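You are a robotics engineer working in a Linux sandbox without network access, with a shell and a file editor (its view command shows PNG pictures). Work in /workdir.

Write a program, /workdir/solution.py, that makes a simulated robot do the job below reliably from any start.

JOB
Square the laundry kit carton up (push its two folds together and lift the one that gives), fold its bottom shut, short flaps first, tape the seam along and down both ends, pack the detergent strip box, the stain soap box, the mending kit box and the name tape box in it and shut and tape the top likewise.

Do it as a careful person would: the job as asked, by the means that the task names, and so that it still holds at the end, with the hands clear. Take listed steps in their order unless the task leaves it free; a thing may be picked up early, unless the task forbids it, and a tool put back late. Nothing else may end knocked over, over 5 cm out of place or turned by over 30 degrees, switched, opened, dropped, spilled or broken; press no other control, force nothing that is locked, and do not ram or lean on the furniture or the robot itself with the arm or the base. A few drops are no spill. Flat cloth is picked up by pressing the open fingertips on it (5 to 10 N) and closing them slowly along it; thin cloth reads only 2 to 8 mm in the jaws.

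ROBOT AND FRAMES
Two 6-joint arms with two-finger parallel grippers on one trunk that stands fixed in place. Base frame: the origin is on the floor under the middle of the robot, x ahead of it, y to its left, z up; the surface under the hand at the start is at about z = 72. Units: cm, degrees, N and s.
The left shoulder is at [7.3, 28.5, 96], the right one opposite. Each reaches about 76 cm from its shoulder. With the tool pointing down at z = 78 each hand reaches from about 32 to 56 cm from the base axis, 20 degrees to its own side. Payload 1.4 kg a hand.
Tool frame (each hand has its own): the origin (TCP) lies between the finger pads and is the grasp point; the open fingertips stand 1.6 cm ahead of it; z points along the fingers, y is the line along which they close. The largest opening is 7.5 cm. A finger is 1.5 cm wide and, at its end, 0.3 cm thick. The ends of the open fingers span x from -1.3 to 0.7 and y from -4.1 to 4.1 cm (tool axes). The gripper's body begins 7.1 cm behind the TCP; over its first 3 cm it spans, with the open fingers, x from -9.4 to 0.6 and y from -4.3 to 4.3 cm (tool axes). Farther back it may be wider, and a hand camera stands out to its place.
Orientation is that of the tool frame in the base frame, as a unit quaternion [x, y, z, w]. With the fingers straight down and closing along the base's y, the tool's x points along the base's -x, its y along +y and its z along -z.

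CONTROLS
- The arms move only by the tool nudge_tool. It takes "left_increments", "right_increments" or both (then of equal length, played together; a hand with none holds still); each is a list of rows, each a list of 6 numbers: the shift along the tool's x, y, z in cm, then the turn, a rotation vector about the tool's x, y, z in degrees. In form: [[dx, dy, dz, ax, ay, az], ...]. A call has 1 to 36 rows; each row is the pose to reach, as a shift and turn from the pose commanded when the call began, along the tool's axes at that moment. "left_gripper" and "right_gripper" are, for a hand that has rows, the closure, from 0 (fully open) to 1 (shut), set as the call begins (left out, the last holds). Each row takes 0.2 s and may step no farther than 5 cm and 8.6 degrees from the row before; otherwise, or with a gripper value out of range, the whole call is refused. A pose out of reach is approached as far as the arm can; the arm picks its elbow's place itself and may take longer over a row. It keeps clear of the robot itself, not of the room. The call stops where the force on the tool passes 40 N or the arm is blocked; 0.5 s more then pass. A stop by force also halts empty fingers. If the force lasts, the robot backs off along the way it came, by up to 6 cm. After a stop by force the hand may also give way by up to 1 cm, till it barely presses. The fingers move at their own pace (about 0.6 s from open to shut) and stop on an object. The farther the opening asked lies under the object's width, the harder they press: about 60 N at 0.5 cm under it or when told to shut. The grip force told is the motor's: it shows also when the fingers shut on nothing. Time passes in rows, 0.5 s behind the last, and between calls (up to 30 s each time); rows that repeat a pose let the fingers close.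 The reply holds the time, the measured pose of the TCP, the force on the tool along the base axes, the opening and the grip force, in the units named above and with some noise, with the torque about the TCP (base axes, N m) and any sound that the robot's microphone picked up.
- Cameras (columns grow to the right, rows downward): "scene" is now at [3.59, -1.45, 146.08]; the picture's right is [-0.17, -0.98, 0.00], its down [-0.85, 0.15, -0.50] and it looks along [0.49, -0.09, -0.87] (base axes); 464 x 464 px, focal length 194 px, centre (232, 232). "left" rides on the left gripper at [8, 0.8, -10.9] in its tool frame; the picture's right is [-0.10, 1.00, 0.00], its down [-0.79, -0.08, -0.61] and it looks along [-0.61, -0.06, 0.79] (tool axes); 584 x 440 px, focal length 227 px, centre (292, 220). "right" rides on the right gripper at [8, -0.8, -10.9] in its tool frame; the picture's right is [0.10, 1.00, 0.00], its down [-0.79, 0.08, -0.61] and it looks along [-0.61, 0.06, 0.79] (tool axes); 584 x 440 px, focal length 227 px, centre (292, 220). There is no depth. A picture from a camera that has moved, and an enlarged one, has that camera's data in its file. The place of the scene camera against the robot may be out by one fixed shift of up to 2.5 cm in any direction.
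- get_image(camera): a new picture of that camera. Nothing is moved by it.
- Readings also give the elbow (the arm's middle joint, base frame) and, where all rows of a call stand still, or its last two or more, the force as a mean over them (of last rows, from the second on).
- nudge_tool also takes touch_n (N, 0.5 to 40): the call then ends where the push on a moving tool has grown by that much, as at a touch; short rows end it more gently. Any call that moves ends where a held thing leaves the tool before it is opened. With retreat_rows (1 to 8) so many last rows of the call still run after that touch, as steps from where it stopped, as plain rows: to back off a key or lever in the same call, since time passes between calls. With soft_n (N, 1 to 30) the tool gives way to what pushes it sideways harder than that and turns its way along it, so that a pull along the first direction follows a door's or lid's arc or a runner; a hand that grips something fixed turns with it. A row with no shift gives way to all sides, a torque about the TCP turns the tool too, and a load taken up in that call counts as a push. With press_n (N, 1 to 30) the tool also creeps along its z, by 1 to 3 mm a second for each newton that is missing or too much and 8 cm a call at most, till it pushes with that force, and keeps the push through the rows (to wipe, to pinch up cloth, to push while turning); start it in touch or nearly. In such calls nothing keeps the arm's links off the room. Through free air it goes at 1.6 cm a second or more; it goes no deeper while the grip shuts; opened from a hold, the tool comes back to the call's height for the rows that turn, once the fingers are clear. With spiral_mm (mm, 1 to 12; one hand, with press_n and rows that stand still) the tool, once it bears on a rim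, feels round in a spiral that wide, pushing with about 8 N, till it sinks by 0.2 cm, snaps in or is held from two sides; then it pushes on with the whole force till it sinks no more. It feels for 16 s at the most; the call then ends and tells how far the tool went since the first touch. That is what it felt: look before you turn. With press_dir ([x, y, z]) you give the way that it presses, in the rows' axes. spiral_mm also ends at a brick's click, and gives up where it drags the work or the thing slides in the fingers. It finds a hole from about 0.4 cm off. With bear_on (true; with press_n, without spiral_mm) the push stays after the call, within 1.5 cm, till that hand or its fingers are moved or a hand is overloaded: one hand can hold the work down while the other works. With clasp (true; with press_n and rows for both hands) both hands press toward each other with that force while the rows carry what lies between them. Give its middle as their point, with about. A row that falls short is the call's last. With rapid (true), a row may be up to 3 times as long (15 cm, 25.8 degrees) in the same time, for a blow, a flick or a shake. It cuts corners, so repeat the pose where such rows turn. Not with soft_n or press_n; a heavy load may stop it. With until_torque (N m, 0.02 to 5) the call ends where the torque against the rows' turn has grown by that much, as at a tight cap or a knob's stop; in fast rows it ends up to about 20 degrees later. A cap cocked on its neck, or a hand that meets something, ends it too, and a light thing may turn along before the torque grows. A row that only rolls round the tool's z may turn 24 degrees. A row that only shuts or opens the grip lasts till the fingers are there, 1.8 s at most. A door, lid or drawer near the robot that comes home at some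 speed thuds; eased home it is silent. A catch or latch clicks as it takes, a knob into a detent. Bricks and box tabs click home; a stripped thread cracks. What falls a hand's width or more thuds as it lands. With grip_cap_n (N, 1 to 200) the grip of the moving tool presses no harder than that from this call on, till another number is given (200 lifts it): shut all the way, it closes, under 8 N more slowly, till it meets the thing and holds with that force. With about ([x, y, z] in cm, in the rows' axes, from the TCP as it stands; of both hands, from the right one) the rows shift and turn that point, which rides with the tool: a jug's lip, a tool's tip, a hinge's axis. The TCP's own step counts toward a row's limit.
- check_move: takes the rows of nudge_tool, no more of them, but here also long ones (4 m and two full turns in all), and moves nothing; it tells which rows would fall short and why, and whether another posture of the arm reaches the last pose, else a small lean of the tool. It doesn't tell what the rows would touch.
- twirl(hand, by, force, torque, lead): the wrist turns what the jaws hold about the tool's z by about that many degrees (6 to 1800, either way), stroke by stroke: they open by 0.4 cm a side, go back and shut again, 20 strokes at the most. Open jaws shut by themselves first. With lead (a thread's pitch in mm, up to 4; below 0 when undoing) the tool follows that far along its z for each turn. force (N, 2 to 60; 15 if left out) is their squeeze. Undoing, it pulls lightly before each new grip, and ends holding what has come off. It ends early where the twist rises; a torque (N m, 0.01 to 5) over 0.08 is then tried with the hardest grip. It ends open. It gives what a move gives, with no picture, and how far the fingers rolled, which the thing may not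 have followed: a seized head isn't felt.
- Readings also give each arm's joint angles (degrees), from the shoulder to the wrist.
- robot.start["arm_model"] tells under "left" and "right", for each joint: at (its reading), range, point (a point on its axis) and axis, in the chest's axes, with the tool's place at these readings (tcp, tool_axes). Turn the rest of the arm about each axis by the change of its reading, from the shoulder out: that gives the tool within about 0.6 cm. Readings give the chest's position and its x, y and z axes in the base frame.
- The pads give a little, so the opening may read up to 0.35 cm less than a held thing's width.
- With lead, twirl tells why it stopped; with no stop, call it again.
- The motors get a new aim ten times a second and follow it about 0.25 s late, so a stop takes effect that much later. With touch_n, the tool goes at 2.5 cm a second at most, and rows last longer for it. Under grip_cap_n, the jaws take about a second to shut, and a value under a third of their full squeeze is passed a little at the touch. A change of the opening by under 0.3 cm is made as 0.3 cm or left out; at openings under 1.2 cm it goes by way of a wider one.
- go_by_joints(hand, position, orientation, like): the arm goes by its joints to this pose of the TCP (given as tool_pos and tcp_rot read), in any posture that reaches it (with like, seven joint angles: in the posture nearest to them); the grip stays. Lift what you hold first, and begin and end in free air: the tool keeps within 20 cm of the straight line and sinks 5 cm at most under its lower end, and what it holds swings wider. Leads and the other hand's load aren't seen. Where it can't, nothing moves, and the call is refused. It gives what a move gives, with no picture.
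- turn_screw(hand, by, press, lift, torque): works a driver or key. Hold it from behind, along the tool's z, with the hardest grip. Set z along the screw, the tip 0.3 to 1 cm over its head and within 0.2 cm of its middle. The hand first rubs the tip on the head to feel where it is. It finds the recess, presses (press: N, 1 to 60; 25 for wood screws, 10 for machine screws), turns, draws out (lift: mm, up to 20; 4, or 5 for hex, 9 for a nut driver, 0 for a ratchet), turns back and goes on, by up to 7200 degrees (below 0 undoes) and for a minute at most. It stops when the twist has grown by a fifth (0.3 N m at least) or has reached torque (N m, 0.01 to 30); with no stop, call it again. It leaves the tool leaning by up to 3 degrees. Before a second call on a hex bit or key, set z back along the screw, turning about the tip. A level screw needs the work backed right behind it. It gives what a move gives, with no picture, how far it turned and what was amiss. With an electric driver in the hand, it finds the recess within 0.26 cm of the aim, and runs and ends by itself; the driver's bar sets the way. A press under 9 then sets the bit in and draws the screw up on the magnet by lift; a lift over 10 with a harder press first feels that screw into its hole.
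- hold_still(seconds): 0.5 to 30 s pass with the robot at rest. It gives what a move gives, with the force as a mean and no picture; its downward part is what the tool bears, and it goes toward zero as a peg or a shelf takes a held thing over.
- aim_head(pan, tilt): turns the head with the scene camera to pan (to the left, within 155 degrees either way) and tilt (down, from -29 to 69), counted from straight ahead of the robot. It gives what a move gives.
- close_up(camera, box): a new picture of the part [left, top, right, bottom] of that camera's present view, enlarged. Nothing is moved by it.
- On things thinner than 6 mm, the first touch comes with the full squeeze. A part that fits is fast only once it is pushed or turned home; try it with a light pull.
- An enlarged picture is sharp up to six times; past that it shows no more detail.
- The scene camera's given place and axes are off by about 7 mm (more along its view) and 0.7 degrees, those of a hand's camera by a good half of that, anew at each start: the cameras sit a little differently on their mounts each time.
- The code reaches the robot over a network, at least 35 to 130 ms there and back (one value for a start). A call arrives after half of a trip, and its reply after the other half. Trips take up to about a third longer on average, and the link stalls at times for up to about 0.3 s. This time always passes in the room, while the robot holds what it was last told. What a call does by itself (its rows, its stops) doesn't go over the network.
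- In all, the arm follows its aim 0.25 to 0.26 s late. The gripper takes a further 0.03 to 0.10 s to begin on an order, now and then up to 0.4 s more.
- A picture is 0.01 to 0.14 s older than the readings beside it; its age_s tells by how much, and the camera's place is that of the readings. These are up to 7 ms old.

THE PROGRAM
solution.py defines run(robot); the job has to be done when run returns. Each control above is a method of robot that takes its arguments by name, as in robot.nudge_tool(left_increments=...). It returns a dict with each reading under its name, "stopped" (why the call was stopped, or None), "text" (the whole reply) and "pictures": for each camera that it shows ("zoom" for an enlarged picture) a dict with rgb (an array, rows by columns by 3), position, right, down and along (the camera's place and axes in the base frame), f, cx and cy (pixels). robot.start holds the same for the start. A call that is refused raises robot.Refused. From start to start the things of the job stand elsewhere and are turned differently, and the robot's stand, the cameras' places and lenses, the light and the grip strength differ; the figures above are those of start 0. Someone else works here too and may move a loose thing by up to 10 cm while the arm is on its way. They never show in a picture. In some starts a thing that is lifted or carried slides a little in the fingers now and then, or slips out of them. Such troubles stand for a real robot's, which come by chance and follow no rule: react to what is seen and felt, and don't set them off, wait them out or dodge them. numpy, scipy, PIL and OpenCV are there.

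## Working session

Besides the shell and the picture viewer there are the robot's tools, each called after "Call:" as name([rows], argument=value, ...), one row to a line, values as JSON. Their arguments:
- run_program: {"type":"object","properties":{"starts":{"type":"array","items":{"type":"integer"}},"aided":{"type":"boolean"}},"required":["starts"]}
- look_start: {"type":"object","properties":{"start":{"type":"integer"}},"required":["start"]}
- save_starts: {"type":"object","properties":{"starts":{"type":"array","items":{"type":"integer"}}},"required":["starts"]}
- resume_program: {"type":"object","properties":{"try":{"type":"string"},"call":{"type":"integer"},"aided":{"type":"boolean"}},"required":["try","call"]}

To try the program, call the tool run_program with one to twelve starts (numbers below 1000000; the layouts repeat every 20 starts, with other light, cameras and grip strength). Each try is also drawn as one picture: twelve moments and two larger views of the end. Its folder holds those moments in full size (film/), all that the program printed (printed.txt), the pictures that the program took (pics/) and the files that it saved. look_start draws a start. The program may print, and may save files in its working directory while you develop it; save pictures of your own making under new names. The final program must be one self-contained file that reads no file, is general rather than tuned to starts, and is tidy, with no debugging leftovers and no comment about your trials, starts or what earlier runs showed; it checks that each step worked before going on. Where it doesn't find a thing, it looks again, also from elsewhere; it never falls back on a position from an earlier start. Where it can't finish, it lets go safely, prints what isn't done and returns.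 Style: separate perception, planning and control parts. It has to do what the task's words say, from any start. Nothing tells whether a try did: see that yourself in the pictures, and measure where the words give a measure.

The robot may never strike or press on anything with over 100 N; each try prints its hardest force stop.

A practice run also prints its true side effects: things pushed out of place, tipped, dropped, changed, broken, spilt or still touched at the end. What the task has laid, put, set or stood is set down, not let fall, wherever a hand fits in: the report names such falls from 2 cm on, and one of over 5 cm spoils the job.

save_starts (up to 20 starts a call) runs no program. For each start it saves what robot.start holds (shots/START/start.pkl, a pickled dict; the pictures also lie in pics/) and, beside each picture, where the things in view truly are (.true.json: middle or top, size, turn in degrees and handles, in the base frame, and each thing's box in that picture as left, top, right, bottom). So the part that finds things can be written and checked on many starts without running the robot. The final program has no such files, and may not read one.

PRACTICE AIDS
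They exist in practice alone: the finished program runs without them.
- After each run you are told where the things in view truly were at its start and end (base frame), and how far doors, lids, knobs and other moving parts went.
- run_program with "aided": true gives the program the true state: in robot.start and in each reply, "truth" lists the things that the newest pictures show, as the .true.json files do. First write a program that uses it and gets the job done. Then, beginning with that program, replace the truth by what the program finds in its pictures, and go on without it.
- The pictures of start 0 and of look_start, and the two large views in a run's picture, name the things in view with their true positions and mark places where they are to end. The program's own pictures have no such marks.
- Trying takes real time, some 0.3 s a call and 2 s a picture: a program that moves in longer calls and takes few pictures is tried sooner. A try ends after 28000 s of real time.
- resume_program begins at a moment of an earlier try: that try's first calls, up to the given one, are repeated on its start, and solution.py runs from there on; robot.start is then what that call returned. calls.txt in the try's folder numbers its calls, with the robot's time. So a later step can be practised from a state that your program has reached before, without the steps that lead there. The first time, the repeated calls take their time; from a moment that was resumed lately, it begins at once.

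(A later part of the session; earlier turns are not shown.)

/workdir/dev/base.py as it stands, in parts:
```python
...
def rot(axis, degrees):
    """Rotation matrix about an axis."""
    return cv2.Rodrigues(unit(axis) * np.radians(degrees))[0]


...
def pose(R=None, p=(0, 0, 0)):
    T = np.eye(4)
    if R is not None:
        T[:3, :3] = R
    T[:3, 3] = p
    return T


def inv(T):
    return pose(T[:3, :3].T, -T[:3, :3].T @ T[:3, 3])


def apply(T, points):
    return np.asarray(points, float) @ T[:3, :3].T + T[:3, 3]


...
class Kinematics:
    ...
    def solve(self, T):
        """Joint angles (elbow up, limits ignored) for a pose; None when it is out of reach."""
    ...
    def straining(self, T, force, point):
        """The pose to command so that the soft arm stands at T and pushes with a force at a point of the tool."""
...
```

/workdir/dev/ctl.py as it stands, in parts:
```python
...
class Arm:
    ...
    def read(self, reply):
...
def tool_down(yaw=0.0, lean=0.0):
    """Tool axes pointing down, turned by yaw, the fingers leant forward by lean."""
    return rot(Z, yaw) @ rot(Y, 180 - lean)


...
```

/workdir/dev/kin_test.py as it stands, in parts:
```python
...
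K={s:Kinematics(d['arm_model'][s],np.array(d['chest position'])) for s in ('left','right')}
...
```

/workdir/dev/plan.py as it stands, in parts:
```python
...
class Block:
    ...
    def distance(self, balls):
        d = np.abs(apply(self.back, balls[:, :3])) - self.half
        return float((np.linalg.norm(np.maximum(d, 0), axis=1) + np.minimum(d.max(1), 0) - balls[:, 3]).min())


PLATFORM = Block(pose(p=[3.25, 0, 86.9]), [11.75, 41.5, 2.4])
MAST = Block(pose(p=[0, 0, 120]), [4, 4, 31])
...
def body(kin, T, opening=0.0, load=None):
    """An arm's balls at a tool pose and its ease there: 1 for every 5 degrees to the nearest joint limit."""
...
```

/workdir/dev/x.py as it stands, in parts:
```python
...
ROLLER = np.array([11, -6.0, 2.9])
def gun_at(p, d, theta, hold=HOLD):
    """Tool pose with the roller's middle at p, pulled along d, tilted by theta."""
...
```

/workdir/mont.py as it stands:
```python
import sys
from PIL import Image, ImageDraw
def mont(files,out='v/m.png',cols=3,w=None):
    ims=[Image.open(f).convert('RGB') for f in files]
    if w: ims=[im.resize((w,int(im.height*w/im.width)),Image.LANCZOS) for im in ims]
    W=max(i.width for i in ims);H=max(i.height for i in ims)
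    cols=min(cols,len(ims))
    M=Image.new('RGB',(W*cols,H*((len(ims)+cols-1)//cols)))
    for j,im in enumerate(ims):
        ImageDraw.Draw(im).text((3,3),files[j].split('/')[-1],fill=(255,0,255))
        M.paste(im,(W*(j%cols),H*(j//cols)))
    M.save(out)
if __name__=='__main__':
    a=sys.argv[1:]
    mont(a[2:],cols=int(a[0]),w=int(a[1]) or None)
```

```bash
cd /workdir; cat dev/plan.py dev/x.py dev/sq.py dev/fl.py
```

```text
BOARD_Z = 72.9
HAND = np.array([[-1.8, 2.2, -8.8, 2.3], [-1.8, -2.2, -8.8, 2.3], [-7.0, 2.2, -8.8, 2.3], [-7.0, -2.2, -8.8, 2.3],
                 [-4.4, 0, -12.5, 3.2], [-4.4, 0, -17.0, 3.6], [1.5, 0, -12.5, 1.2], [5.0, 0, -12.5, 1.2],
                 [9.0, 0, -12.3, 2.1]])
FINGER = np.array([[-0.3, 0.2, 1.1, 0.5], [-0.5, 0.5, -1.2, 1.0], [-2.6, 0.7, -2.8, 1.0], [-0.6, 0.9, -4.2, 1.3],
                   [-5.0, 1.0, -5.0, 1.3], [-8.8, 1.1, -6.8, 1.6], [-0.6, 1.2, -6.8, 1.4]])


def hand_balls(opening):
    finger = FINGER + [0, opening / 2, 0, 0]
    return np.vstack([np.stack([finger, finger * [1, -1, 1, 1]], 1).reshape(-1, 4), HAND])


def placed(T, balls):
    return np.column_stack([apply(T, balls[:, :3]), balls[:, 3]])


def arm_balls(kin, q):
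    """Balls round the wrist, the forearm and the upper arm's outer half."""
    yaw = math.radians(q[0] - kin.STRAIGHT[0]) * kin.signs[0]
    a = math.radians(q[1])
    b = a + math.radians(q[2] - 90)
    c = b + math.radians(q[3])
    ahead = lambda t: np.array([math.cos(t), -math.sin(t)])
    up = lambda t: np.array([math.sin(t), math.cos(t)])
    shoulder = kin.shoulder[[0, 2]]
    elbow = shoulder + kin.upper * up(a)
    root = elbow + kin.fore * math.sin(kin.fore_rise) * up(b)
    wrist = root + kin.fore * math.cos(kin.fore_rise) * ahead(b)
    flat = np.array([wrist + kin.wrist * ahead(c) + 5.5 * up(c), wrist + 2 * ahead(c) + 2 * up(c), wrist] +
                    [wrist + (root - wrist) * s for s in (0.25, 0.5, 0.75, 1.0)] + [elbow, (elbow + shoulder) / 2])
    return np.column_stack([kin.base[0] + flat[:, 0] * math.cos(yaw), kin.base[1] + flat[:, 0] * math.sin(yaw), flat[:, 1],
                            [3.6, 3.8, 4.0, 3.6, 3.6, 3.8, 4.5, 5.0, 4.0]])


class Block:
    """An obstacle: a box with a pose and half sizes."""

    def __init__(self, T, half):
        self.T, self.back, self.half = T, inv(T), np.asarray(half, float)

    def distance(self, balls):
        d = np.abs(apply(self.back, balls[:, :3])) - self.half
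        return float((np.linalg.norm(np.maximum(d, 0), axis=1) + np.minimum(d.max(1), 0) - balls[:, 3]).min())


PLATFORM = Block(pose(p=[3.25, 0, 86.9]), [11.75, 41.5, 2.4])
MAST = Block(pose(p=[0, 0, 120]), [4, 4, 31])


def apart(a, b):
    return float((np.linalg.norm(a[:, None, :3] - b[None, :, :3], axis=2) - a[:, None, 3] - b[None, :, 3]).min())


def body(kin, T, opening=0.0, load=None):
    """An arm's balls at a tool pose and its ease there: 1 for every 5 degrees to the nearest joint limit."""
    q = kin.solve(T)
    if q is None:
        return None, -30.0
    ease = min(np.minimum(q - kin.range[:, 0], kin.range[:, 1] - q).min(), (q[2] - 20) / 1.5) / 5
    parts = [placed(T, hand_balls(opening)), arm_balls(kin, q)] + ([] if load is None else [placed(T, load)])
    return np.vstack(parts), ease


def room_left(kin, T, opening=0.0, blocks=(), load=None):
    """The least of the joints' ease and the distances (cm) to the robot's body, the board and other obstacles."""
    balls, ease = body(kin, T, opening, load)
    if balls is None:
        return ease
    bulk = balls[4:2 * len(FINGER) + len(HAND) + 9]
    return min(ease, PLATFORM.distance(balls) - 1, (bulk[:, 2] - bulk[:, 3]).min() - BOARD_Z, *(b.distance(balls) for b in blocks), 99)

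HOLD = pose(tool_down(0, 25), [-9, -2.45, 2.3])
ROLLER = np.array([11, -6.0, 2.9])


def gun_at(p, d, theta, hold=HOLD):
    """Tool pose with the roller's middle at p, pulled along d, tilted by theta."""
    d = unit(d)
    c, s = math.cos(math.radians(theta)), math.sin(math.radians(theta))
    u, v = -d * c - Z * s, -d * s + Z * c
    R = np.column_stack([u, v, np.cross(u, v)])
    return pose(R, np.asarray(p, float) - R @ ROLLER) @ hold


CAM = {s: pose(np.column_stack([unit([-0.1 * k, 1, 0]), np.cross(unit([-.61, -.06 * k, .79]), unit([-0.1 * k, 1, 0])), unit([-.61, -.06 * k, .79])]), [8, .8 * k, -10.9]) for s, k in (('left', 1), ('right', -1))}


def look_pose(arm, eye, target, off=20):
    """Tool pose that puts the camera at eye with target `off` degrees above the picture's middle."""
    best = None
    a = unit(np.array(target, float) - eye)
    for r in range(0, 360, 10):
        x = rot(a, r) @ unit(np.cross(a, Z))
        C = np.column_stack([x, np.cross(a, x), a]) @ rot(X, -off)
        T = pose(C, eye) @ inv(CAM[arm.side])
        u, _, vt = np.linalg.svd(T[:3, :3]); T[:3, :3] = u @ vt
        m = min(arm.kin.margin(T), 30) + 0.5 * min(T[2, 3] - 80, 10)
        if best is None or m > best[0]:
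            best = m, T
    return best[1]


def true_carton(g):
    T = things(g)
    loc = {'front': [0, 0, -7.67], 'back': [0, 0, 7.67], 'left': [0, 11.15, 0], 'right': [0, -11.15, 0]}
    a, b = [], []
    for n, t in T.items():
        w = n.split()
        if n == 'c':
            a.append(loc['front']); b.append(t['centre'])
        elif w[0] == 'c' and w[-1] == 'wall':
            a.append(loc[w[1]]); b.append(t['centre'])
        elif w[0] == 'c' and w[-1] == 'flap':
            h = (5.05 if w[1] in ('front', 'back') else 4.65) * (1 if w[2] == 'top' else -1)
            a.append(np.add(loc[w[1]], [h, 0, 0])); b.append(t['pivot'])
    a, b = np.array(a, float), np.array(b, float)
    R = Rotation.align_vectors(b - b.mean(0), a - a.mean(0))[0].as_matrix()
    return pose(R, b.mean(0) - R @ a.mean(0))


def show(g, tag=''):
    C = true_carton(g)
    s = f'>> {tag} C{C[:3, 3].round(1)} ex{C[:3, 0].round(2)} ey{C[:3, 1].round(2)}'
    for n, t in sorted(things(g).items()):
        w = n.split()
        if 'now' in t and (n in ('c left wall', 'c right wall') or (w[-1] == 'flap' and abs(t['now']) > 1.5)):
            s += f" {w[1][0].upper()}{w[2][0]}={t['now']:.0f}"
    print(s, 'FL', g.left.force, 'FR', g.right.force)


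def clasp(side, s, pitch, squeeze=0.0):
    inward = Y * (-1 if side == 'left' else 1)
    z = inward * np.sin(np.radians(s)) + rot(Y, pitch) @ X * np.cos(np.radians(s))
    R = axes_zx(z, inward)
    return pose(R, -inward * (11.3 - squeeze) + 1.8 * Z - R @ [0.7, 0, 1.6])


np.set_printoptions(precision=2, suppress=True)


def roof_pinch(t, al, roll, bend=0, depth=2.0):
    p = np.array([-12.75 + depth, -t, 7.67]); n = Z
    z = rot(n, al) @ X; y = n * roll
    return turned(pose(np.column_stack([np.cross(y, z), y, z]), p), Y, bend, p)


def yaw_of(C):
    return math.degrees(math.atan2(-C[0, 1], C[1, 1]))

def square(g):
    R=g.right; L=g.left
    c=things(g)['c']; B=pose(rot(Z,c['yaw']+90),[*c['centre'][:2],72.9])   # front wall centre
    D=tool_down(); ey=B[:3,1]
    FACE=np.array([-0.3,0.95,-0.6])
    lp=lambda y,z,f=0,dn=0,lean=28: L.kin.straining(B@tip_at(rot(X,-lean)@tool_down(0,10),[0,y,z]),-f*ey-dn*Z,TIP)
    rp=lambda y,z,f=0,lean=5,fw=15: R.kin.straining(B@tip_at(rot(X,lean)@tool_down(0,fw),[0,y,z]),f*ey,TIP)
    fp=lambda a,r,lean=-25: B@tip_at(rot(X,lean)@tool_down(0,28),[0,-10.8-r*np.cos(np.radians(a)),r*np.sin(np.radians(a))],FACE)
    tip=lambda a: apply(inv(B)@a.pose,TIP).round(2)
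    def st(t): pass
    g.travel(left=lp(12,4),right=rp(-27.5,4),grip={'left':1,'right':1})
    g.move(left=lp(12,-2),speed=2,touch_n=8); zl=tip(L)[2]
    g.move(right=rp(-27.5,-2),speed=2,touch_n=8); zr=tip(R)[2]
    g.move(left=lp(12,zl,0,2),right=rp(-27.5,zr+.2),speed=3,hold=1); st('down')
    g.move(left=lp(11.3,zl,3,3),right=rp(-26.3,zr+.3,3),speed=3,hold=1); st('touch')
    g.move(left=lp(11.3,zl,28,1),right=rp(-26.3,zr+.3,28),speed=4,hold=1); st('press')
    g.move(right=rp(-26.3,zr+2.7,28),speed=2,hold=1); st('lift')
    way=((18,14,15.2),(28,10,15),(40,7,14.6),(55,4,14.2),(70,2,14),(85,1,13.5),(97,1,13.2))
    g.move(left=[lp(11.3,zl,max(f,2),3) for a,f,_ in way],right=[rp(-11-r*np.cos(np.radians(a)),zr+.2+r*np.sin(np.radians(a)),f,5-a*.05,15+a*.1) for a,f,r in way],speed=5); st('90')
    g.move(right=fp(102,14.6),speed=4,spin=20)
    g.move(left=[lp(13,4),lp(28,14)],speed=8)
    g.move(right=[fp(a,14.3) for a in (112,125,141)],speed=5,hold=1); g.call('hold_still',seconds=HOLD_S)
    g.move(right=[fp(a,14.5) for a in (125,110,95,85)]+[fp(70,17,-10)],speed=6); state(g,'back')
    g.move(right=shifted(R.aim,[0,-6,5]))
    g.mark('square')

def spin_tube(g, goal):
    """Yaw the lying tube by pushing on two corners of its roof."""
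    R=g.right; L=g.left
    C=true_carton(g); c=C[:2,3]; y0=yaw_of(C)
    at=lambda a: pose(rot(Z,a),[*c,72.9])
    def lp(a,out=0,z=13.2): return tip_at(tool_down(-30+(a-y0)*.45,25),apply(at(a),[12.75+1.6+out,7,z]))
    def rp(a,out=0,z=13.2): return tip_at(tool_down(20+(a-y0)*.45,22),apply(at(a),[-12.75-1.4-out,-7,z]))
    g.travel(left=lp(y0,2,20),right=rp(y0,2,20),grip={'left':1,'right':1})
    g.move(left=[lp(y0,2),lp(y0)],right=[rp(y0,2),rp(y0)],speed=8); show(g,'touch')
    A=np.linspace(y0,goal,8)[1:]
    g.move(left=[lp(a) for a in A],right=[rp(a) for a in A],speed=8); show(g,'spun')
    g.move(left=[lp(goal,3),lp(goal,3,21)],right=[rp(goal,3),rp(goal,3,21)],speed=12)
    g.mark('spun')

def stand_up(g, W):
    R=g.right; L=g.left
    C=true_carton(g); y0=yaw_of(C); C=pose(rot(Z,y0),[*C[:2,3],72.9+7.85])
    G=roof_pinch(3,-35,1,0,2.5); G0=roof_pinch(3,-35,1,20,2.5)
    g.travel(left=pose(tool_down(-10,20),[30,35,100]),right=shifted(C@G0,-5*C[:3,0]+3*Z),grip={'right':0})
    g.move(right=shifted(C@G0,1.8*Z),speed=8)
    g.move(right=R.aim,grip={'right':1},hold=3); show(g,f'pinched {R.width}')
    y1=yaw_of(W)
    way=[]
    for a in (20,35,50,65,78,90):
        s=(a-20)/70; h=12.75*math.sin(math.radians(a))+7.85*math.cos(math.radians(a))+(1.0 if a<90 else 1.5)
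        way.append(pose(rot(Z,y0+(y1-y0)*s)@rot(Y,a),[*(C[:2,3]*(1-s)+W[:2,3]*s),72.9+h])@G)
    g.move(right=way[:3],speed=8,spin=25); show(g,'50')
    g.move(right=way[3:],speed=8,spin=25); show(g,'90')
    g.move(right=shifted(R.aim,-3*Z),speed=2,touch_n=4); show(g,'down')
    g.move(right=R.aim,grip={'right':0.3},hold=2)
    g.move(right=shifted(R.aim,6*Z)@pose(rot(Y,0))); show(g,'stood')
    g.mark('stood')

def standing(g):
    C=true_carton(g); a=C[:3,1]*np.sign(C[0,1])
    return pose(rot(Z,math.degrees(math.atan2(a[1],a[0]))),[*C[:2,3],72.9]), C[2,3]+5.05-72.9

def fold_short(g,S,H,hold=8):
    R=g.right; L=g.left
    def tip(k,phi,r,up=0):
        lean=np.interp(phi,[0,90,140],[42,27,24]); s,c=math.sin(math.radians(phi)),math.cos(math.radians(phi))
        Rm=tool_down(-72 if k>0 else 72,lean)
        return S@tip_at(Rm,[k*(11.15-r*s+.7*c),0,H-.4+r*c+.5*s+up])
    g.travel(left=tip(1,-22,6,5),right=tip(-1,-22,6,5),grip={'left':1,'right':1})
    P=[(-22,6),(0,5.5),(20,5.5),(45,5.5),(70,5.5),(90,5.5)]
    g.move(left=[tip(1,*p) for p in P[:4]],right=[tip(-1,*p) for p in P[:4]],speed=5); show(g,'45')
    g.move(left=[tip(1,*p) for p in P[4:]],right=[tip(-1,*p) for p in P[4:]],speed=5); show(g,'90')
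    P=[(110,5.5),(125,5.8),(140,6)]
    g.move(left=[tip(1,*p) for p in P],right=[tip(-1,*p) for p in P],speed=4); show(g,'140')
    g.take(g.call('hold_still',seconds=hold))
    P=[(115,5.8),(90,5.5),(80,5.5,5),(80,5.5,10)]
    g.move(left=[tip(1,*p) for p in P],right=[tip(-1,*p) for p in P],speed=8); show(g,'off')
    g.mark('short')

def fold_long(g,S,H,hold=8):
    R=g.right; L=g.left
    def tip(k,phi,r,up=0):
        s,c=math.sin(math.radians(phi)),math.cos(math.radians(phi))
        return S@tip_at(tool_down(-k*65,45),[0,k*(7.67-r*s+.8*c),H+r*c+.7*s+up])
    g.move(left=[tip(1,-25,6,7),tip(1,-25,6)],right=[tip(-1,-25,6,7),tip(-1,-25,6)])
    for P in ([(0,5.5),(20,5.5),(45,5.3)],[(70,5),(88,5)],[(100,5)],[(112,5)]):
        g.move(left=[tip(1,*p) for p in P],right=[tip(-1,*p) for p in P],speed=4,touch_n=25); show(g,str(P[-1]))
        if R.force[2]>15: break
    g.take(g.call('hold_still',seconds=hold)); show(g,'held')
    P=[(80,5),(50,5.5),(30,6,3)]
    g.move(left=[tip(1,*p) for p in P],right=[tip(-1,*p) for p in P],speed=6); show(g,'off')
    g.mark('long')

def crease_short(g,S,H,hold=20):
    park={1:S@pose(tool_down(-50,35),[0,20,30]),-1:S@pose(tool_down(40,35),[-3,-20,30])}
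    for k,side in ((-1,'right'),(1,'left')):
        def tip(phi,r,up=0):
            s,c=math.sin(math.radians(phi)),math.cos(math.radians(phi))
            return S@tip_at(tool_down(-12*k,24 if k>0 else 16),[k*(11.15-r*s+.7*c),0,H-.4+r*c+.5*s+up])
        if k<0: g.move(left=park[1],right=tip(70,5.5,5))
        else: g.move(left=tip(70,5.5,5))
        for P in ([(70,5.5),(90,5.5),(110,5.5)],[(125,5.8)],[(138,6)],[(150,6)]):
            stop=g.move(**{side:[tip(*p) for p in P]},speed=4,touch_n=12); show(g,str(P[-1]))
            if stop: break
        g.take(g.call('hold_still',seconds=hold))
        g.move(**{side:[tip(115,5.8),tip(90,5.5),tip(80,5.5,5),tip(80,5.5,9),park[k]]},speed=10); show(g,'off')
    g.mark('creased')

def push_short(g,S,H,first=0):
    h0=H-.4
    def tip(k,A,h,t,lean,f):
        arm=g.left if k>0 else g.right
        return arm.kin.straining(S@tip_at(tool_down(-80*k if k>0 else 80,lean),[k*A,k*t,h0+h]),S[:3,:3]@[k*f,0,0],TIP)
    def go(P,**k): return g.move(left=[tip(1,*p) for p in P],right=[tip(-1,*p) for p in P],**k)
    go([(6.4,7,1,30,0),(6.4,2.5,1,28,0),(6.4,0,2,25,0),(6.7,-2,3,22,1),(7.2,-3.6,3,19,2)],speed=5); show(g,'in')
    for p in ((8.2,-4.2,3.3,16,3),(8.9,-4.8,3.5,13,4),(9.3,-5.0,3.5,12,5)):
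        go([p],speed=4,hold=1); show(g,str(p)); print([apply(inv(S)@a.pose,TIP)-[0,0,h0] for a in (g.left,g.right)])
    g.take(g.call('hold_still',seconds=20)); show(g,'held')
    go([(7.4,-3.3,3,19,1),(7,0,2,25,0),(7,4,1,30,0),(7,11,3,40,0)],speed=8); show(g,'off')
    g.mark('short')
    return min(t['now'] for n,t in things(g).items() if n in ('c left bottom flap','c right bottom flap'))

def shut_long(g,S,H):
    def tip(k,t,h,lean,fd=0):
        arm=g.left if k>0 else g.right
        return arm.kin.straining(S@tip_at(tool_down(-k*80,lean),[0,k*t,H+h]),[0,0,-fd],TIP)
    def go(P,**k): return g.move(left=[tip(1,*p) for p in P],right=[tip(-1,*p) for p in P],**k)
    go([(12,11,36),(11.5,6.3,28)])
    for p in ((9.3,6.1,26),(8.3,5.7,26),(7.3,5.3,28),(6.0,4.9,32),(4.6,4.2,38),(3.4,2.8,44)):
        ok=g.servo(tip(1,*p),tip(-1,*p),tries=2,within=.6,level=True,speed=4); show(g,f'{p} {ok} {g.n}')
    if min(things(g)[f'c {n} bottom flap']['now'] for n in ('front','back'))<40: return False
    go([(2.9,.6,46,5)],speed=4); show(g,'90')
    go([(2.9,.3,46,12)],speed=4); show(g,'90')
    g.take(g.call('hold_still',seconds=20))
    go([(3.3,2.6,44),(5,6,44),(9,12,44)],speed=8); show(g,'off')
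    g.mark('long'); return True

def fetch_gun(g,B):
    T=B@pose(None,[3.55,-32.25,0])@HOLD
    g.travel(right=shifted(T,[0,0,12]),grip={'right':0.3})
    g.move(right=T,speed=6,hold=3)
    g.move(right=T,grip={'right':1},hold=4)
    g.move(right=shifted(T,[0,0,20]),speed=8,hold=1); print('gun',g.right.width)
    g.mark('gun')
```

```bash
cd /workdir; cat dev/e19.py dev/e20.py dev/e21.py dev/s_tape.py dev/off.py mk.sh; tail -n 25 runs/054_start18/printed.txt | cut -c1-260
```

```text
def run(robot):
    g=Rig(robot); R=g.right; L=g.left; g.VERBOSE=False
    g.resume('049_start18',41)
    S,H=standing(g)
    S,_=standing(g)
    if not shut_long(g,S,H): return
    S,_=standing(g)
    hp=lambda z,f=0: L.kin.straining(S@tip_at(tool_down(-25,45),[-6.5,0,H+z]),-f*Z,TIP)
    g.move(left=hp(9),right=S@pose(tool_down(30,35),[-3,-25,30]),grip={'left':0})
    g.move(left=[hp(2),hp(.5,8)],speed=4,hold=1); show(g,'8')
    g.move(left=hp(.5,18),speed=4,hold=1); show(g,'18')
    g.mark('held')
    fetch_gun(g,pose(rot(Z,-1),[39.8,-6.2,72.9])); show(g,'gun')
def others(g):
    for t in g.reply.get('truth',[]):
        if ('tape' in t['name'] or 'strip' in t['name']) and 'box' not in t['name']: print('   ',{k:v for k,v in t.items() if k not in('box','handles','size')})

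def run(robot):
    g=Rig(robot); R=g.right; L=g.left; g.VERBOSE=False
    g.resume('051_start18',61)
    S,H=standing(g); top=H+.18; d=-S[:3,0]
    RT=apply(inv(HOLD),ROLLER); GT=apply(inv(HOLD),[-1,-1,2.9])
    def P(a,z,th,fa=0,fz=0):
        T=gun_at(apply(S,[a,0,top+z]),d,th)
        T=R.kin.straining(T,4.7*Z,GT)
        return R.kin.straining(T,S[:3,:3]@[fa,0,fz],RT)
    def st(tag):
        p=apply(inv(S)@R.pose,RT)-[0,0,top]; show(g,f'{tag} n={g.n} roller {p}'); others(g)
    g.travel(right=P(12,7,66)); g.move(right=P(15.5,2,68),hold=2); st('over')
    g.move(right=P(15.5,-4,68),speed=6,hold=2); st('beside'); g.shot('a0',at=apply(S,[12,0,top]),size=24)
    g.mark('beside')
    g.move(right=P(12.6,-4,68,-3),speed=3,hold=2); st('touch')
    g.move(right=P(12.6,-4,68,-7),speed=3,hold=2); st('press'); g.shot('a1',at=apply(S,[12,0,top]),size=24)
    g.move(right=P(12.6,-.5,68,-7,2),speed=3,hold=1); st('up'); g.shot('a2',at=apply(S,[12,0,top]),size=24)
    g.move(right=[P(12.2,.9,68,-5,-2),P(11,1.25,66,-4,-7),P(8,1.25,62,-4,-8)],speed=3,hold=1); st('top'); g.shot('a3',at=apply(S,[10,0,top]),size=24)
    g.move(right=P(3,1.25,58,-4,-8),speed=3,hold=1); st('mid'); g.shot('a4',at=apply(S,[8,0,top]),size=24)
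    g.mark('mid')
def others(g):
    for t in g.reply.get('truth',[]):
        if ('tape' in t['name'] or 'strip' in t['name']) and 'box' not in t['name']: print('   ',{k:v for k,v in t.items() if k not in('box','handles','size')})

def run(robot):
    g=Rig(robot); R=g.right; L=g.left; g.VERBOSE=False
    g.resume('053_start18',75)
    S,H=standing(g); top=H+.18; d=-S[:3,0]
    RT=apply(inv(HOLD),ROLLER); GT=apply(inv(HOLD),[-1,-1,2.9])
    def P(a,z,th,fa=0,fz=0):
        T=gun_at(apply(S,[a,0,top+z]),d,th)
        T=R.kin.straining(T,4.7*Z,GT)
        return R.kin.straining(T,S[:3,:3]@[fa,0,fz],RT)
    def st(tag):
        p=apply(inv(S)@R.pose,RT)-[0,0,top]; show(g,f'{tag} n={g.n} roller {p}'); others(g)
    hp=lambda a,t,z,yaw,f=0: L.kin.straining(S@tip_at(tool_down(yaw,45),[a,t,H+z]),-f*Z,TIP)
    g.move(left=[hp(-7.5,0,3,-25),hp(-8,14,4,-45),hp(5,15,4,-65)],speed=10); st('left off')
    g.move(right=[P(-3,1.25,50,-1.5,-8),P(-7,1.25,44,-1.5,-8)],speed=3,hold=1); st('-7')
    g.move(left=[hp(7,8,3,-65),hp(7,0,2.5,-65),hp(7,0,.5,-65,18)],speed=6,hold=1); st('left on')
    g.mark('left on')
    sh=lambda n: g.shot(n,at=apply(S,[-10,0,top]),size=24)
    g.move(right=[P(-11,1.25,40,-1.5,-8)],speed=3,hold=1); st('edge'); sh('a0')
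    g.move(right=[P(-12.2,.9,40,1,-6),P(-12.6,-.5,40,4,-2)],speed=3,hold=1); st('round'); sh('a1')
    g.move(right=[P(-12.6,-6,40,4,-2)],speed=3,hold=1); st('down'); sh('a2')
    g.mark('down')
    for i,(a,z,th) in enumerate(((-13,-6,52),(-13.7,-6,64),(-14.2,-6.5,72),(-14.2,-8.5,72))):
        g.move(right=P(a,z,th,4,-2),speed=3,spin=15,hold=1); st(f'cut{th}'); print([k for k in g.reply if 'sound' in k or 'heard' in k]); sh(f'a{3+i}')
    g.mark('cut')
exec(open('/workdir/dev/off.py').read())
k=K['right']
PATH=((15,-5.5,80,0,0),(12.6,-5.5,80,-4,0),(14,1.5,76,0,0),(3,1.25,62,-2,-8),(-11,1.25,45,-2,-8),(-14.5,-1,42,0,0),(-12.6,-7,40,4,-2),(-15,-7,65,4,-2))
def score(S,hold,v=False):
    d=-S[:3,0]; RT=apply(inv(hold),ROLLER); GT=apply(inv(hold),[-1,-1,2.9]); worst=99
    load=np.column_stack([apply(inv(hold),[[-18,-2.45,2.9],[-12,-2.45,2.9],[0,0,2.9]]),[2,2,6]])
    for top in (17.86,10.46):
        for a,z,th,fa,fz in PATH:
            T=gun_at(apply(S,[a,0,top+z]),d,th,hold)
            C=k.straining(k.straining(T,4.7*Z,GT),S[:3,:3]@[fa,0,fz],RT)
            q=k.solve(C)
            if q is None: return -99
            m=min(np.minimum(q-k.range[:,0],k.range[:,1]-q).min(),q[2]-25,(min(q[4],180-q[4])-12))
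            b,_=body(k,T,2.2,load); m=min(m,(PLATFORM.distance(b)-1)*4,(MAST.distance(b)-1)*4)
            if v: print(top,a,z,th,q.round(0),round(m))
            worst=min(worst,m)
    return worst
if __name__=='__main__':
  for name,yaw,leans in (('normal',0,(0,15,30,45)),('rev',180,(-35,-20,0,15))):
    print(name)
    for c in ((35,0),(38,0),(41,0),(35,-10),(38,-10),(41,-10),(35,-18),(38,-18)):
        row=[]
        for az in (-60,-45,-30,-15,0,15,30,45):
            S=pose(rot(Z,az),[*c,72.9])
            b=max((score(S,pose(tool_down(yaw,l),[-9,-2.45,2.3])),l) for l in leans)
            row.append(f'{az}:{b[0]:.0f}({b[1]})')
        print(c,' '.join(row))
import sys,itertools,pickle; sys.path.insert(0,'/workdir/dev')
from kin_test import *
for f in ('ctl','plan','x'): exec(open(f'/workdir/dev/{f}.py').read())
#!/bin/bash
# usage: mk.sh file...   (files in dev/, concatenated after base+ctl)
cd /workdir; f=""; for a in "$@"; do f="$f dev/$a.py"; done; cat dev/base.py dev/ctl.py $f > solution.py; python3 -c "import ast;ast.parse(open('solution.py').read())"
>> edge n=79 roller [-9.96  0.01 -0.16] C[41.4  0.1 85.5] ex[-0.  0. -1.] ey[-0.98 -0.18 -0.  ] Bb=90 Bt=-3 Fb=90 Ft=5 Lb=93 Lw=87 Rb=99 Rw=87 FL [ 0.4 -1.2 17.1] FR [1.3 0.8 3.5]
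    {'name': 'red tape gun', 'centre': [25.7, -2.6, 105.5], 'yaw': 16.0, 'tilt': 94, 'foot_top_z': [90.1, 120.9]}
!! limit right [ 41.18 -47.09 156.21   3.28  53.02 117.17]
#82 t=269.9 R p=[18.9, -3.3, 107.4] e=[0.0, 0.0, 0.0] r=[0.0, 0.0, 0.0] F=[1.7, 0.5, 2.5] w=2.19 | right hand out of reach, approached as far as the arm can: row 5 (row 5: joint 6 at its end (1 is at the shoulder); short by 0.7 cm and 1.0 degrees) | heard: rip
>> round n=82 roller [-11.48  -0.5   -0.23] C[41.4  0.2 85.5] ex[ 0. -0. -1.] ey[-0.98 -0.18 -0.  ] Bb=90 Bt=-2 Fb=90 Ft=4 Lb=93 Lw=87 Rb=99 FL [-0.1  0.8 18.4] FR [1.7 0.5 2.5]
    {'name': 'red tape gun', 'centre': [23.8, -3.1, 105.3], 'yaw': 13.0, 'tilt': 92, 'foot_top_z': [90.2, 120.4]}
>> down n=84 roller [-10.07   0.3   -1.01] C[41.3  0.5 85.5] ex[ 0. -0. -1.] ey[-0.98 -0.18 -0.  ] Bb=90 Fb=90 Ft=2 Lb=93 Lw=87 Rb=99 FL [ 0.3 -0.6 17. ] FR [-1.1  0.   4.6]
    {'name': 'red tape gun', 'centre': [21.3, -3.1, 102.9], 'yaw': 13.0, 'tilt': 96, 'foot_top_z': [90.2, 115.5]}
== MARK down 85
>> cut52 n=86 roller [-8.54  0.58 -1.05] C[41.3  0.5 85.5] ex[ 0. -0. -1.] ey[-0.98 -0.18 -0.  ] Bb=91 Fb=90 Ft=2 Lb=93 Lw=87 Rb=99 FL [-0.3 -0.5 17.3] FR [-1.4 -0.7  5.5]
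    {'name': 'red tape gun', 'centre': [24.4, -2.1, 104.1], 'yaw': 15.0, 'tilt': 95, 'foot_top_z': [90.1, 118.1]}
['heard']
!! limit right [ 31.08 -23.97 147.09  -1.6   40.88 116.67]
>> cut64 n=88 roller [-7.23  0.96 -1.04] C[41.3  0.6 85.5] ex[ 0. -0. -1.] ey[-0.98 -0.18 -0.  ] Bb=91 Fb=90 Lb=93 Lw=87 Rb=99 FL [-1.1 -0.2 17.1] FR [-1.9  0.   7.7]
    {'name': 'red tape gun', 'centre': [27.6, -1.3, 105.1], 'yaw': 18.0, 'tilt': 94, 'foot_top_z': [90.1, 120.2]}
[]
!! limit right [ 28.72 -16.67 140.36   4.41  37.04 117.24]
>> cut72 n=90 roller [-6.12  1.76 -1.19] C[41.3  0.7 85.5] ex[ 0. -0. -1.] ey[-0.98 -0.18 -0.  ] Bb=91 Fb=90 Lb=93 Lw=87 Rb=99 FL [ 0.   0.2 17.2] FR [-1.9 -0.7 12.8]
    {'name': 'red tape gun', 'centre': [29.5, -0.5, 105.4], 'yaw': 21.0, 'tilt': 95, 'foot_top_z': [90.1, 120.8]}
[]
!! limit right [ 28.72 -16.18 141.23   3.03  37.04 117.24]
>> cut72 n=92 roller [-5.52  2.06 -2.28] C[41.3  0.7 85.5] ex[ 0. -0. -1.] ey[-0.98 -0.18 -0.  ] Bb=91 Fb=90 Lb=93 Lw=87 Rb=99 FL [-0.9  0.  17.2] FR [-2.9 -0.9 12.4]
    {'name': 'red tape gun', 'centre': [29.5, -0.4, 104.5], 'yaw': 22.0, 'tilt': 96, 'foot_top_z': [90.1, 119.0]}
[]
== MARK cut 93
```

View /workdir/start0/pics/000_scene.png

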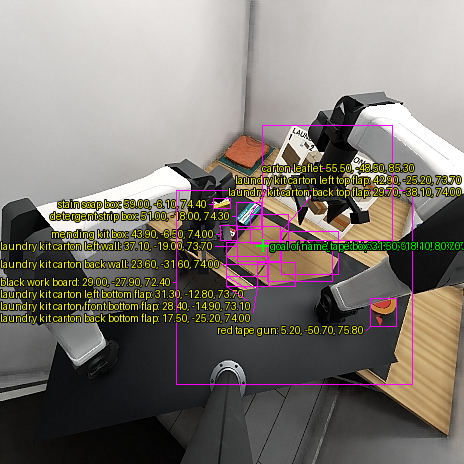

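```bash
cd /workdir; ls runs/053_start18 runs/054_start18 | head -60; python3 mont.py 3 500 runs/053_start18/a0.png runs/053_start18/a1.png runs/053_start18/a3.png runs/053_start18/a4.png runs/054_start18/a0.png runs/054_start18/a2.png; cat dev/kin_test.py; ls v | head -50
```

```text
runs/053_start18:
a0.pkl
a0.png
a1.pkl
a1.png
a2.pkl
a2.png
a3.pkl
a3.png
a4.pkl
a4.png
calls.txt
film
film.png
log.pkl
pics
printed.txt
solution.py
state.pkl

runs/054_start18:
a0.pkl
a0.png
a1.pkl
a1.png
a2.pkl
a2.png
a3.pkl
a3.png
a4.pkl
a4.png
a5.pkl
a5.png
a6.pkl
a6.png
calls.txt
film
film.png
log.pkl
pics
printed.txt
solution.py
state.pkl
import pickle,sys
sys.path.insert(0,'/workdir/dev')
from base import *
np.set_printoptions(precision=2,suppress=True,linewidth=160)
d=pickle.load(open('/workdir/shots/1/start.pkl','rb'))
K={s:Kinematics(d['arm_model'][s],np.array(d['chest position'])) for s in ('left','right')}
if __name__=='__main__':
  rng=np.random.default_rng(0)
  for s in K:
    k=K[s]
    for i in range(6):
        q=np.array([rng.uniform(-60,60),rng.uniform(-20,60),rng.uniform(50,150),rng.uniform(-80,60),rng.uniform(20,160),rng.uniform(-110,110)])
        print(q,k.solve(k.forward(q))-q)
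a.png
all0.png
all1.png
m.png
```

View /workdir/v/m.png

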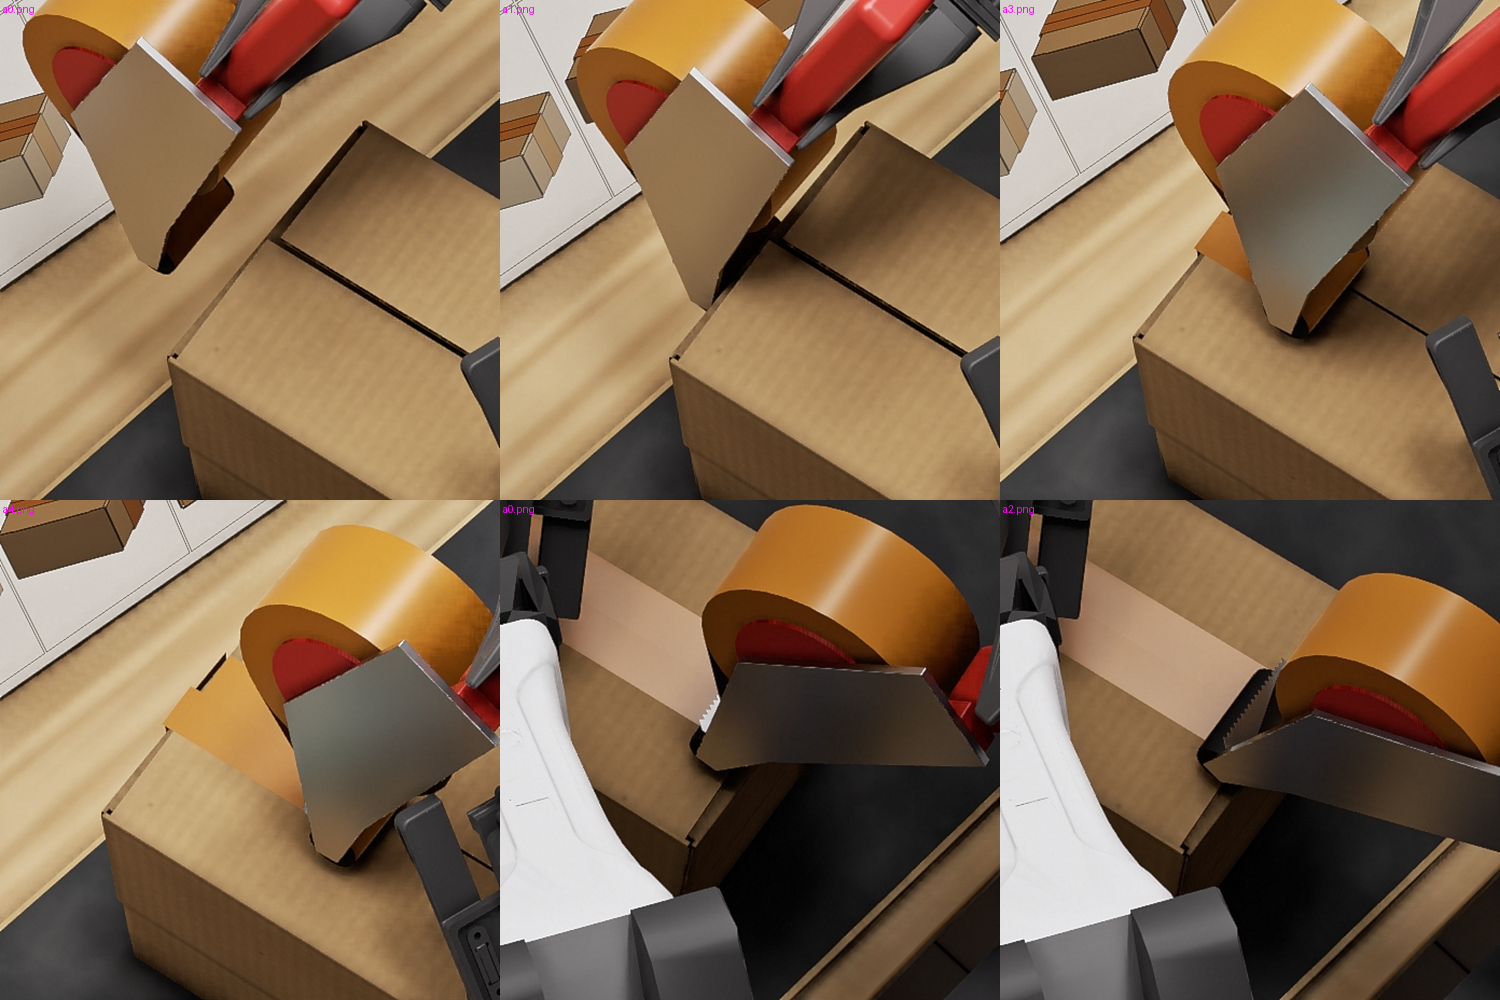

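```bash
cd /workdir; ls runs; grep -l -i leaflet dev/e*.py; ls runs/00*/ | head -60
```

```text
002_start1
003_start4
004_start4
005_start4
006_start2
007_start6
008_start8
009_start12
010_start12
011_start12
012_start12
013_start12
014_start19
015_start14
016_start14
017_start14
018_start14
019_start14
020_start14
021_start14
022_start14
023_start14
024_start14
025_start14
026_start18
027_start18
028_start18
029_start18
030_start18
031_start18
032_start18
033_start18
034_start18
035_start18
036_start18
037_start17
037_start19
038_start18
039_start18
040_start18
041_start18
042_start18
043_start18
044_start18
045_start18
046_start18
047_start18
048_start18
049_start18
050_start18
051_start18
052_start18
053_start18
054_start18
runs/002_start1/:
calls.txt
film
film.png
pics
printed.txt
solution.py

runs/003_start4/:
calls.txt
film
film.png
pics
printed.txt
solution.py

runs/004_start4/:
calls.txt
film
film.png
pics
printed.txt
solution.py

runs/005_start4/:
calls.txt
f_x.pkl
f_x.png
f_xc.pkl
f_xc.png
f_y.pkl
f_y.png
film
film.png
g0.pkl
g0.png
g1.pkl
g1.png
g1s.pkl
g1s.png
g2.pkl
g2.png
g2s.pkl
g2s.png
g3.pkl
g3.png
pics
printed.txt
solution.py

runs/006_start2/:
calls.txt
film
film.png
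pics
printed.txt
s0.pkl
s0.png
s3.pkl
s3.png
```

```bash
cd /workdir; ls runs/002_start1/pics runs/003_start4/pics runs/004_start4/pics; cat runs/002_start1/calls.txt | cut -c1-150 | head -20
```

```text
runs/002_start1/pics:
000_left.json
000_left.png
000_right.json
000_right.png
000_scene.json
000_scene.png
001_zoom.json
001_zoom.png
002_zoom.json
002_zoom.png
003_zoom.json
003_zoom.png
004_zoom.json
004_zoom.png
005_zoom.json
005_zoom.png
007_right.json
007_right.png
008_zoom.json
008_zoom.png
009_zoom.json
009_zoom.png
010_zoom.json
010_zoom.png
011_zoom.json
011_zoom.png
012_zoom.json
012_zoom.png

runs/003_start4/pics:
000_left.json
000_left.png
000_right.json
000_right.png
000_scene.json
000_scene.png
001_zoom.json
001_zoom.png
002_zoom.json
002_zoom.png
003_zoom.json
003_zoom.png

runs/004_start4/pics:
000_left.json
000_left.png
000_right.json
000_right.png
000_scene.json
000_scene.png
001_zoom.json
001_zoom.png
002_zoom.json
002_zoom.png
003_zoom.json
003_zoom.png
005_right.json
005_right.png
007_zoom.json
007_zoom.png
009_right.json
009_right.png
010_zoom.json
010_zoom.png
013_right.json
013_right.png
014_zoom.json
014_zoom.png
016_right.json
016_right.png
017_zoom.json
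017_zoom.png
019_right.json
019_right.png
020_zoom.json
020_zoom.png
023_right.json
023_right.png
024_zoom.json
024_zoom.png
1 0.1 s close_up
2 0.2 s close_up
3 0.3 s close_up
4 0.4 s close_up
5 0.5 s close_up
6 3.1 s nudge_tool
7 3.2 s get_image
8 3.3 s close_up
9 3.4 s close_up
10 3.5 s close_up
11 3.6 s close_up
12 3.7 s close_up
13 3.8 s check_move
```

```bash
cd /workdir; python3 mont.py 3 560 runs/002_start1/pics/00[1-5]_zoom.png runs/003_start4/pics/001_zoom.png
```

```text
(no output)
```

View /workdir/v/m.png

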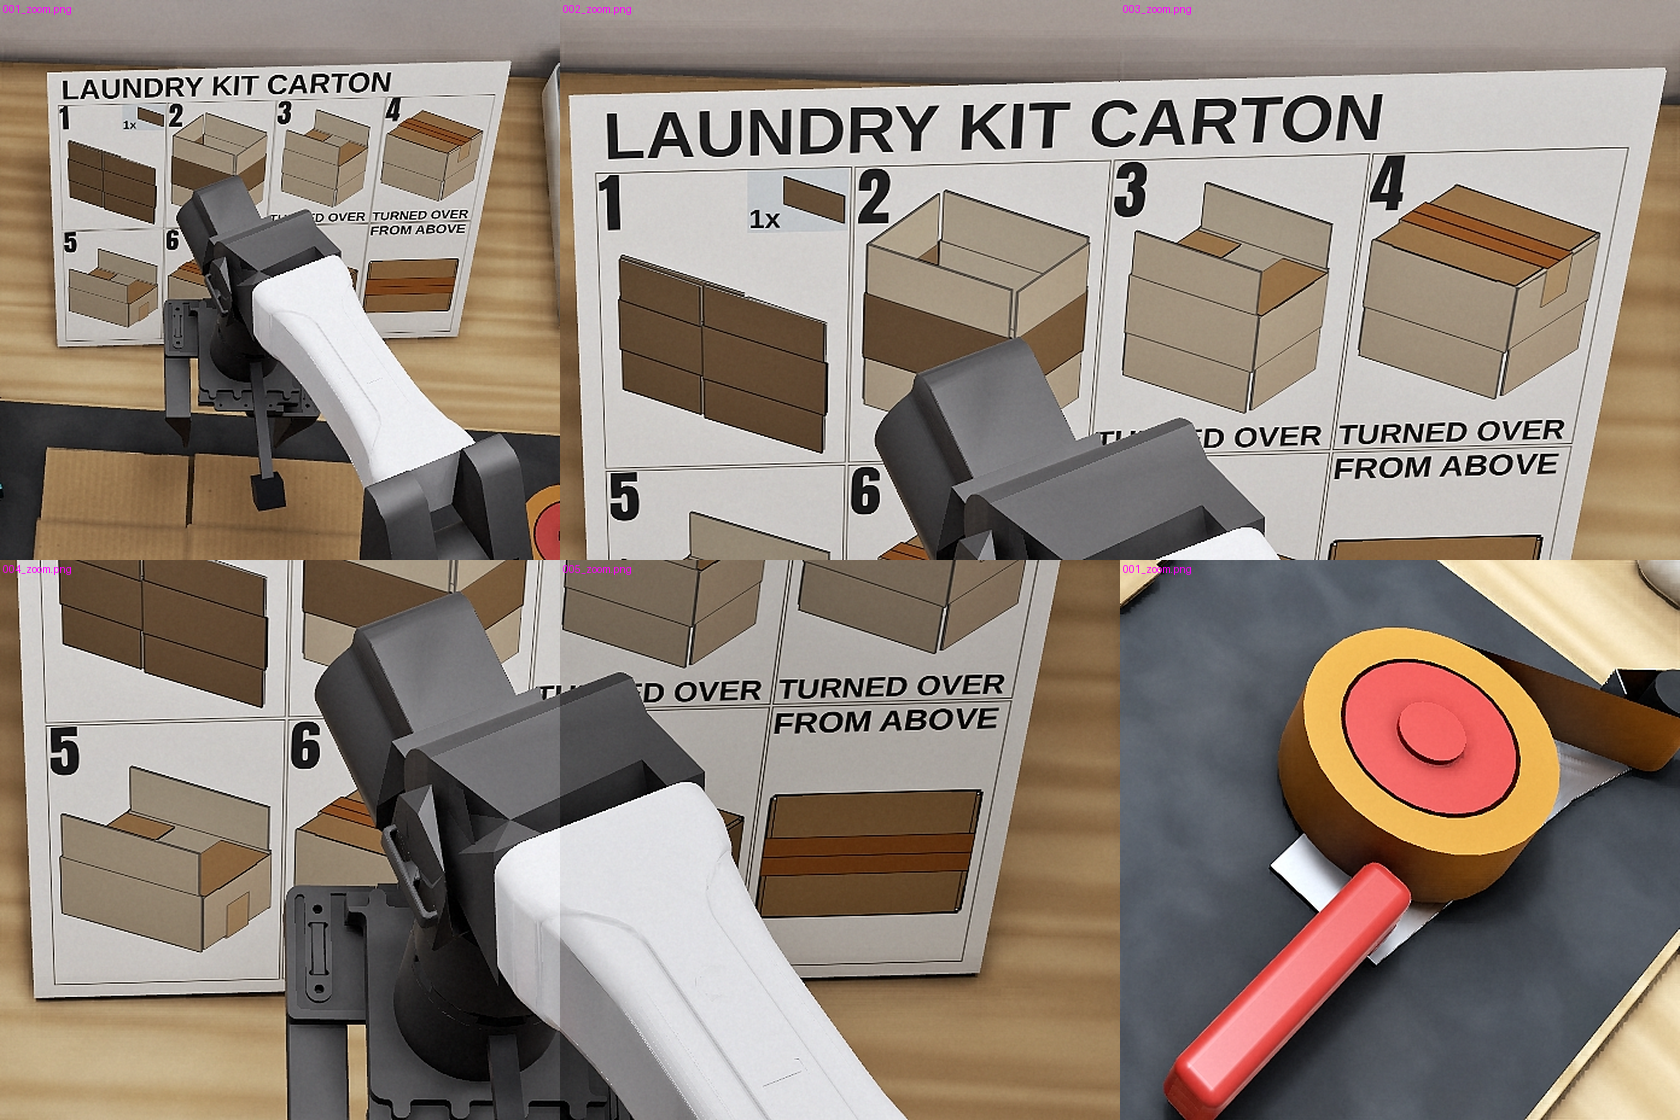

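```bash
cd /workdir; cat > dev/s_tape2.py <<'EOF'
exec(open('/workdir/dev/off.py').read())
k=K['right']
PATH=((15,-5.5,80,0,0),(12.6,-5.5,80,-4,0),(13.5,1.5,76,0,0),(3,1.25,62,-2,-8),(-11,1.25,50,-2,-8),(-15,-1,45,0,0),(-13,-7.5,45,2,-2),(-14.5,-7.5,65,2,-2))
def score(S,hold,top,v=False):
    d=-S[:3,0]; RT=apply(inv(hold),ROLLER); GT=apply(inv(hold),[-1,-1,2.9]); worst=99
    load=np.column_stack([apply(inv(hold),[[-18,-2.45,2.9],[-12,-2.45,2.9],[0,0,2.9]]),[2,2,6]])
    for a,z,th,fa,fz in PATH:
        T=gun_at(apply(S,[a,0,top+z]),d,th,hold)
        C=k.straining(k.straining(T,4.7*Z,GT),S[:3,:3]@[fa,0,fz],RT)
        q=k.solve(C)
        if q is None: return -99
        m=min(np.minimum(q-k.range[:,0],k.range[:,1]-q).min(),q[2]-25,(min(q[4],180-q[4])-12))
        b,_=body(k,T,2.2,load)
        if b is None: return -99
        m=min(m,(PLATFORM.distance(b)-1)*4,(MAST.distance(b)-1)*4)
        if v: print(top,a,z,th,q.round(0),round(m),round(PLATFORM.distance(b),1),round(MAST.distance(b),1),T[:3,3])
        worst=min(worst,m)
    return worst
if __name__=='__main__':
    for c in ((35,0),(41,0),(35,-10),(38,-10),(41,-10),(35,-18),(38,-18),(41,-18),(38,-25)):
        row=[]
        for az in (-120,-105,-90,-75,-60,-45,-30):
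            S=pose(rot(Z,az),[*c,72.9])
            b=max((min(score(S,pose(tool_down(180,l),[-9,-2.45,2.3]),t) for t in (17.86,10.46)),l) for l in (-40,-30,-20,-10,0,15))
            row.append(f'{az}:{b[0]:.0f}({b[1]})')
        print(c,' '.join(row))
    for t in (17.86,10.46): score(pose(rot(Z,-75),[38,-15,72.9]),pose(tool_down(180,-20),[-9,-2.45,2.3]),t,True)
EOF
python3 dev/s_tape2.py
```

```text
(35, 0) -120:-99(15) -105:-99(15) -90:-38(15) -75:-4(0) -60:-11(0) -45:-18(15) -30:-25(15)
(41, 0) -120:-99(15) -105:-99(15) -90:-26(15) -75:6(0) -60:0(0) -45:-4(0) -30:-7(0)
(35, -10) -120:-99(15) -105:-6(0) -90:-0(0) -75:1(0) -60:-7(-30) -45:-21(-40) -30:-20(0)
(38, -10) -120:-99(15) -105:-3(0) -90:4(0) -75:7(-10) -60:-2(0) -45:-12(-40) -30:-13(0)
(41, -10) -120:-99(15) -105:-40(15) -90:8(0) -75:11(-10) -60:5(0) -45:-1(0) -30:-6(-10)
(35, -18) -120:-10(0) -105:-4(0) -90:-0(-20) -75:3(0) -60:-3(-40) -45:-17(0) -30:-16(-20)
(38, -18) -120:-7(0) -105:-2(0) -90:2(-10) -75:9(-10) -60:3(-40) -45:-12(0) -30:-8(-30)
(41, -18) -120:-5(0) -105:2(0) -90:7(0) -75:13(-10) -60:7(-10) -45:-2(-10) -30:-5(-30)
(38, -25) -120:-4(0) -105:-0(-20) -90:6(-30) -75:9(-10) -60:3(-40) -45:-12(-20) -30:3(-40)
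17.86 15 -5.5 80 [ -3. -27. 134.  -1.  76. -17.] 41 14.5 20.4 [ 42.47 -29.36 105.57]
17.86 12.6 -5.5 80 [  3. -28. 135.  -0.  78.  -8.] 40 14.4 21.5 [ 41.85 -27.04 105.57]
17.86 13.5 1.5 76 [  6. -28. 119.  14.  86. -18.] 54 14.4 22.0 [ 41.71 -26.54 112.52]
17.86 3 1.25 62 [ 49. -18. 118.  14. 128.  -8.] 40 15.2 14.7 [ 37.74 -11.7  111.34]
17.86 -11 1.25 50 [ 73.  15.  88.  24. 152.   3.] 16 15.4 6.2 [ 33.11   5.57 109.61]
17.86 -15 -1 45 [ 77.  29.  75.  32. 163.  -5.] 5 12.4 4.5 [ 31.69  10.88 106.41]
17.86 -13 -7.5 45 [ 75.  27.  94.  14. 162.  -9.] 6 6.4 4.9 [32.2   8.95 99.91]
17.86 -14.5 -7.5 65 [ 70.   9. 108.  10. 151.   1.] 17 8.8 7.4 [ 33.47   4.22 102.89]
10.46 15 -5.5 80 [ -3. -22. 148. -21.  76. -17.] 27 12.2 20.6 [ 42.47 -29.36  98.17]
10.46 12.6 -5.5 80 [  3. -23. 150. -20.  78.  -8.] 25 11.6 21.4 [ 41.85 -27.04  98.17]
10.46 13.5 1.5 76 [  6. -29. 136.  -3.  86. -18.] 39 14.3 22.0 [ 41.71 -26.54 105.12]
10.46 3 1.25 62 [ 49. -17. 134.  -3. 128.  -8.] 40 12.1 14.7 [ 37.74 -11.7  103.94]
10.46 -11 1.25 50 [ 73.  17. 102.   8. 152.   3.] 16 8.6 6.1 [ 33.11   5.57 102.21]
10.46 -15 -1 45 [ 77.  31.  88.  16. 163.  -5.] 5 5.4 4.1 [31.69 10.88 99.01]
10.46 -13 -7.5 45 [ 75.  34. 102.  -0. 162.  -8.] 3 1.8 4.6 [32.2   8.95 92.51]
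10.46 -14.5 -7.5 65 [ 70.  15. 118.  -7. 151.   1.] 9 3.2 7.4 [33.47  4.22 95.49]
```

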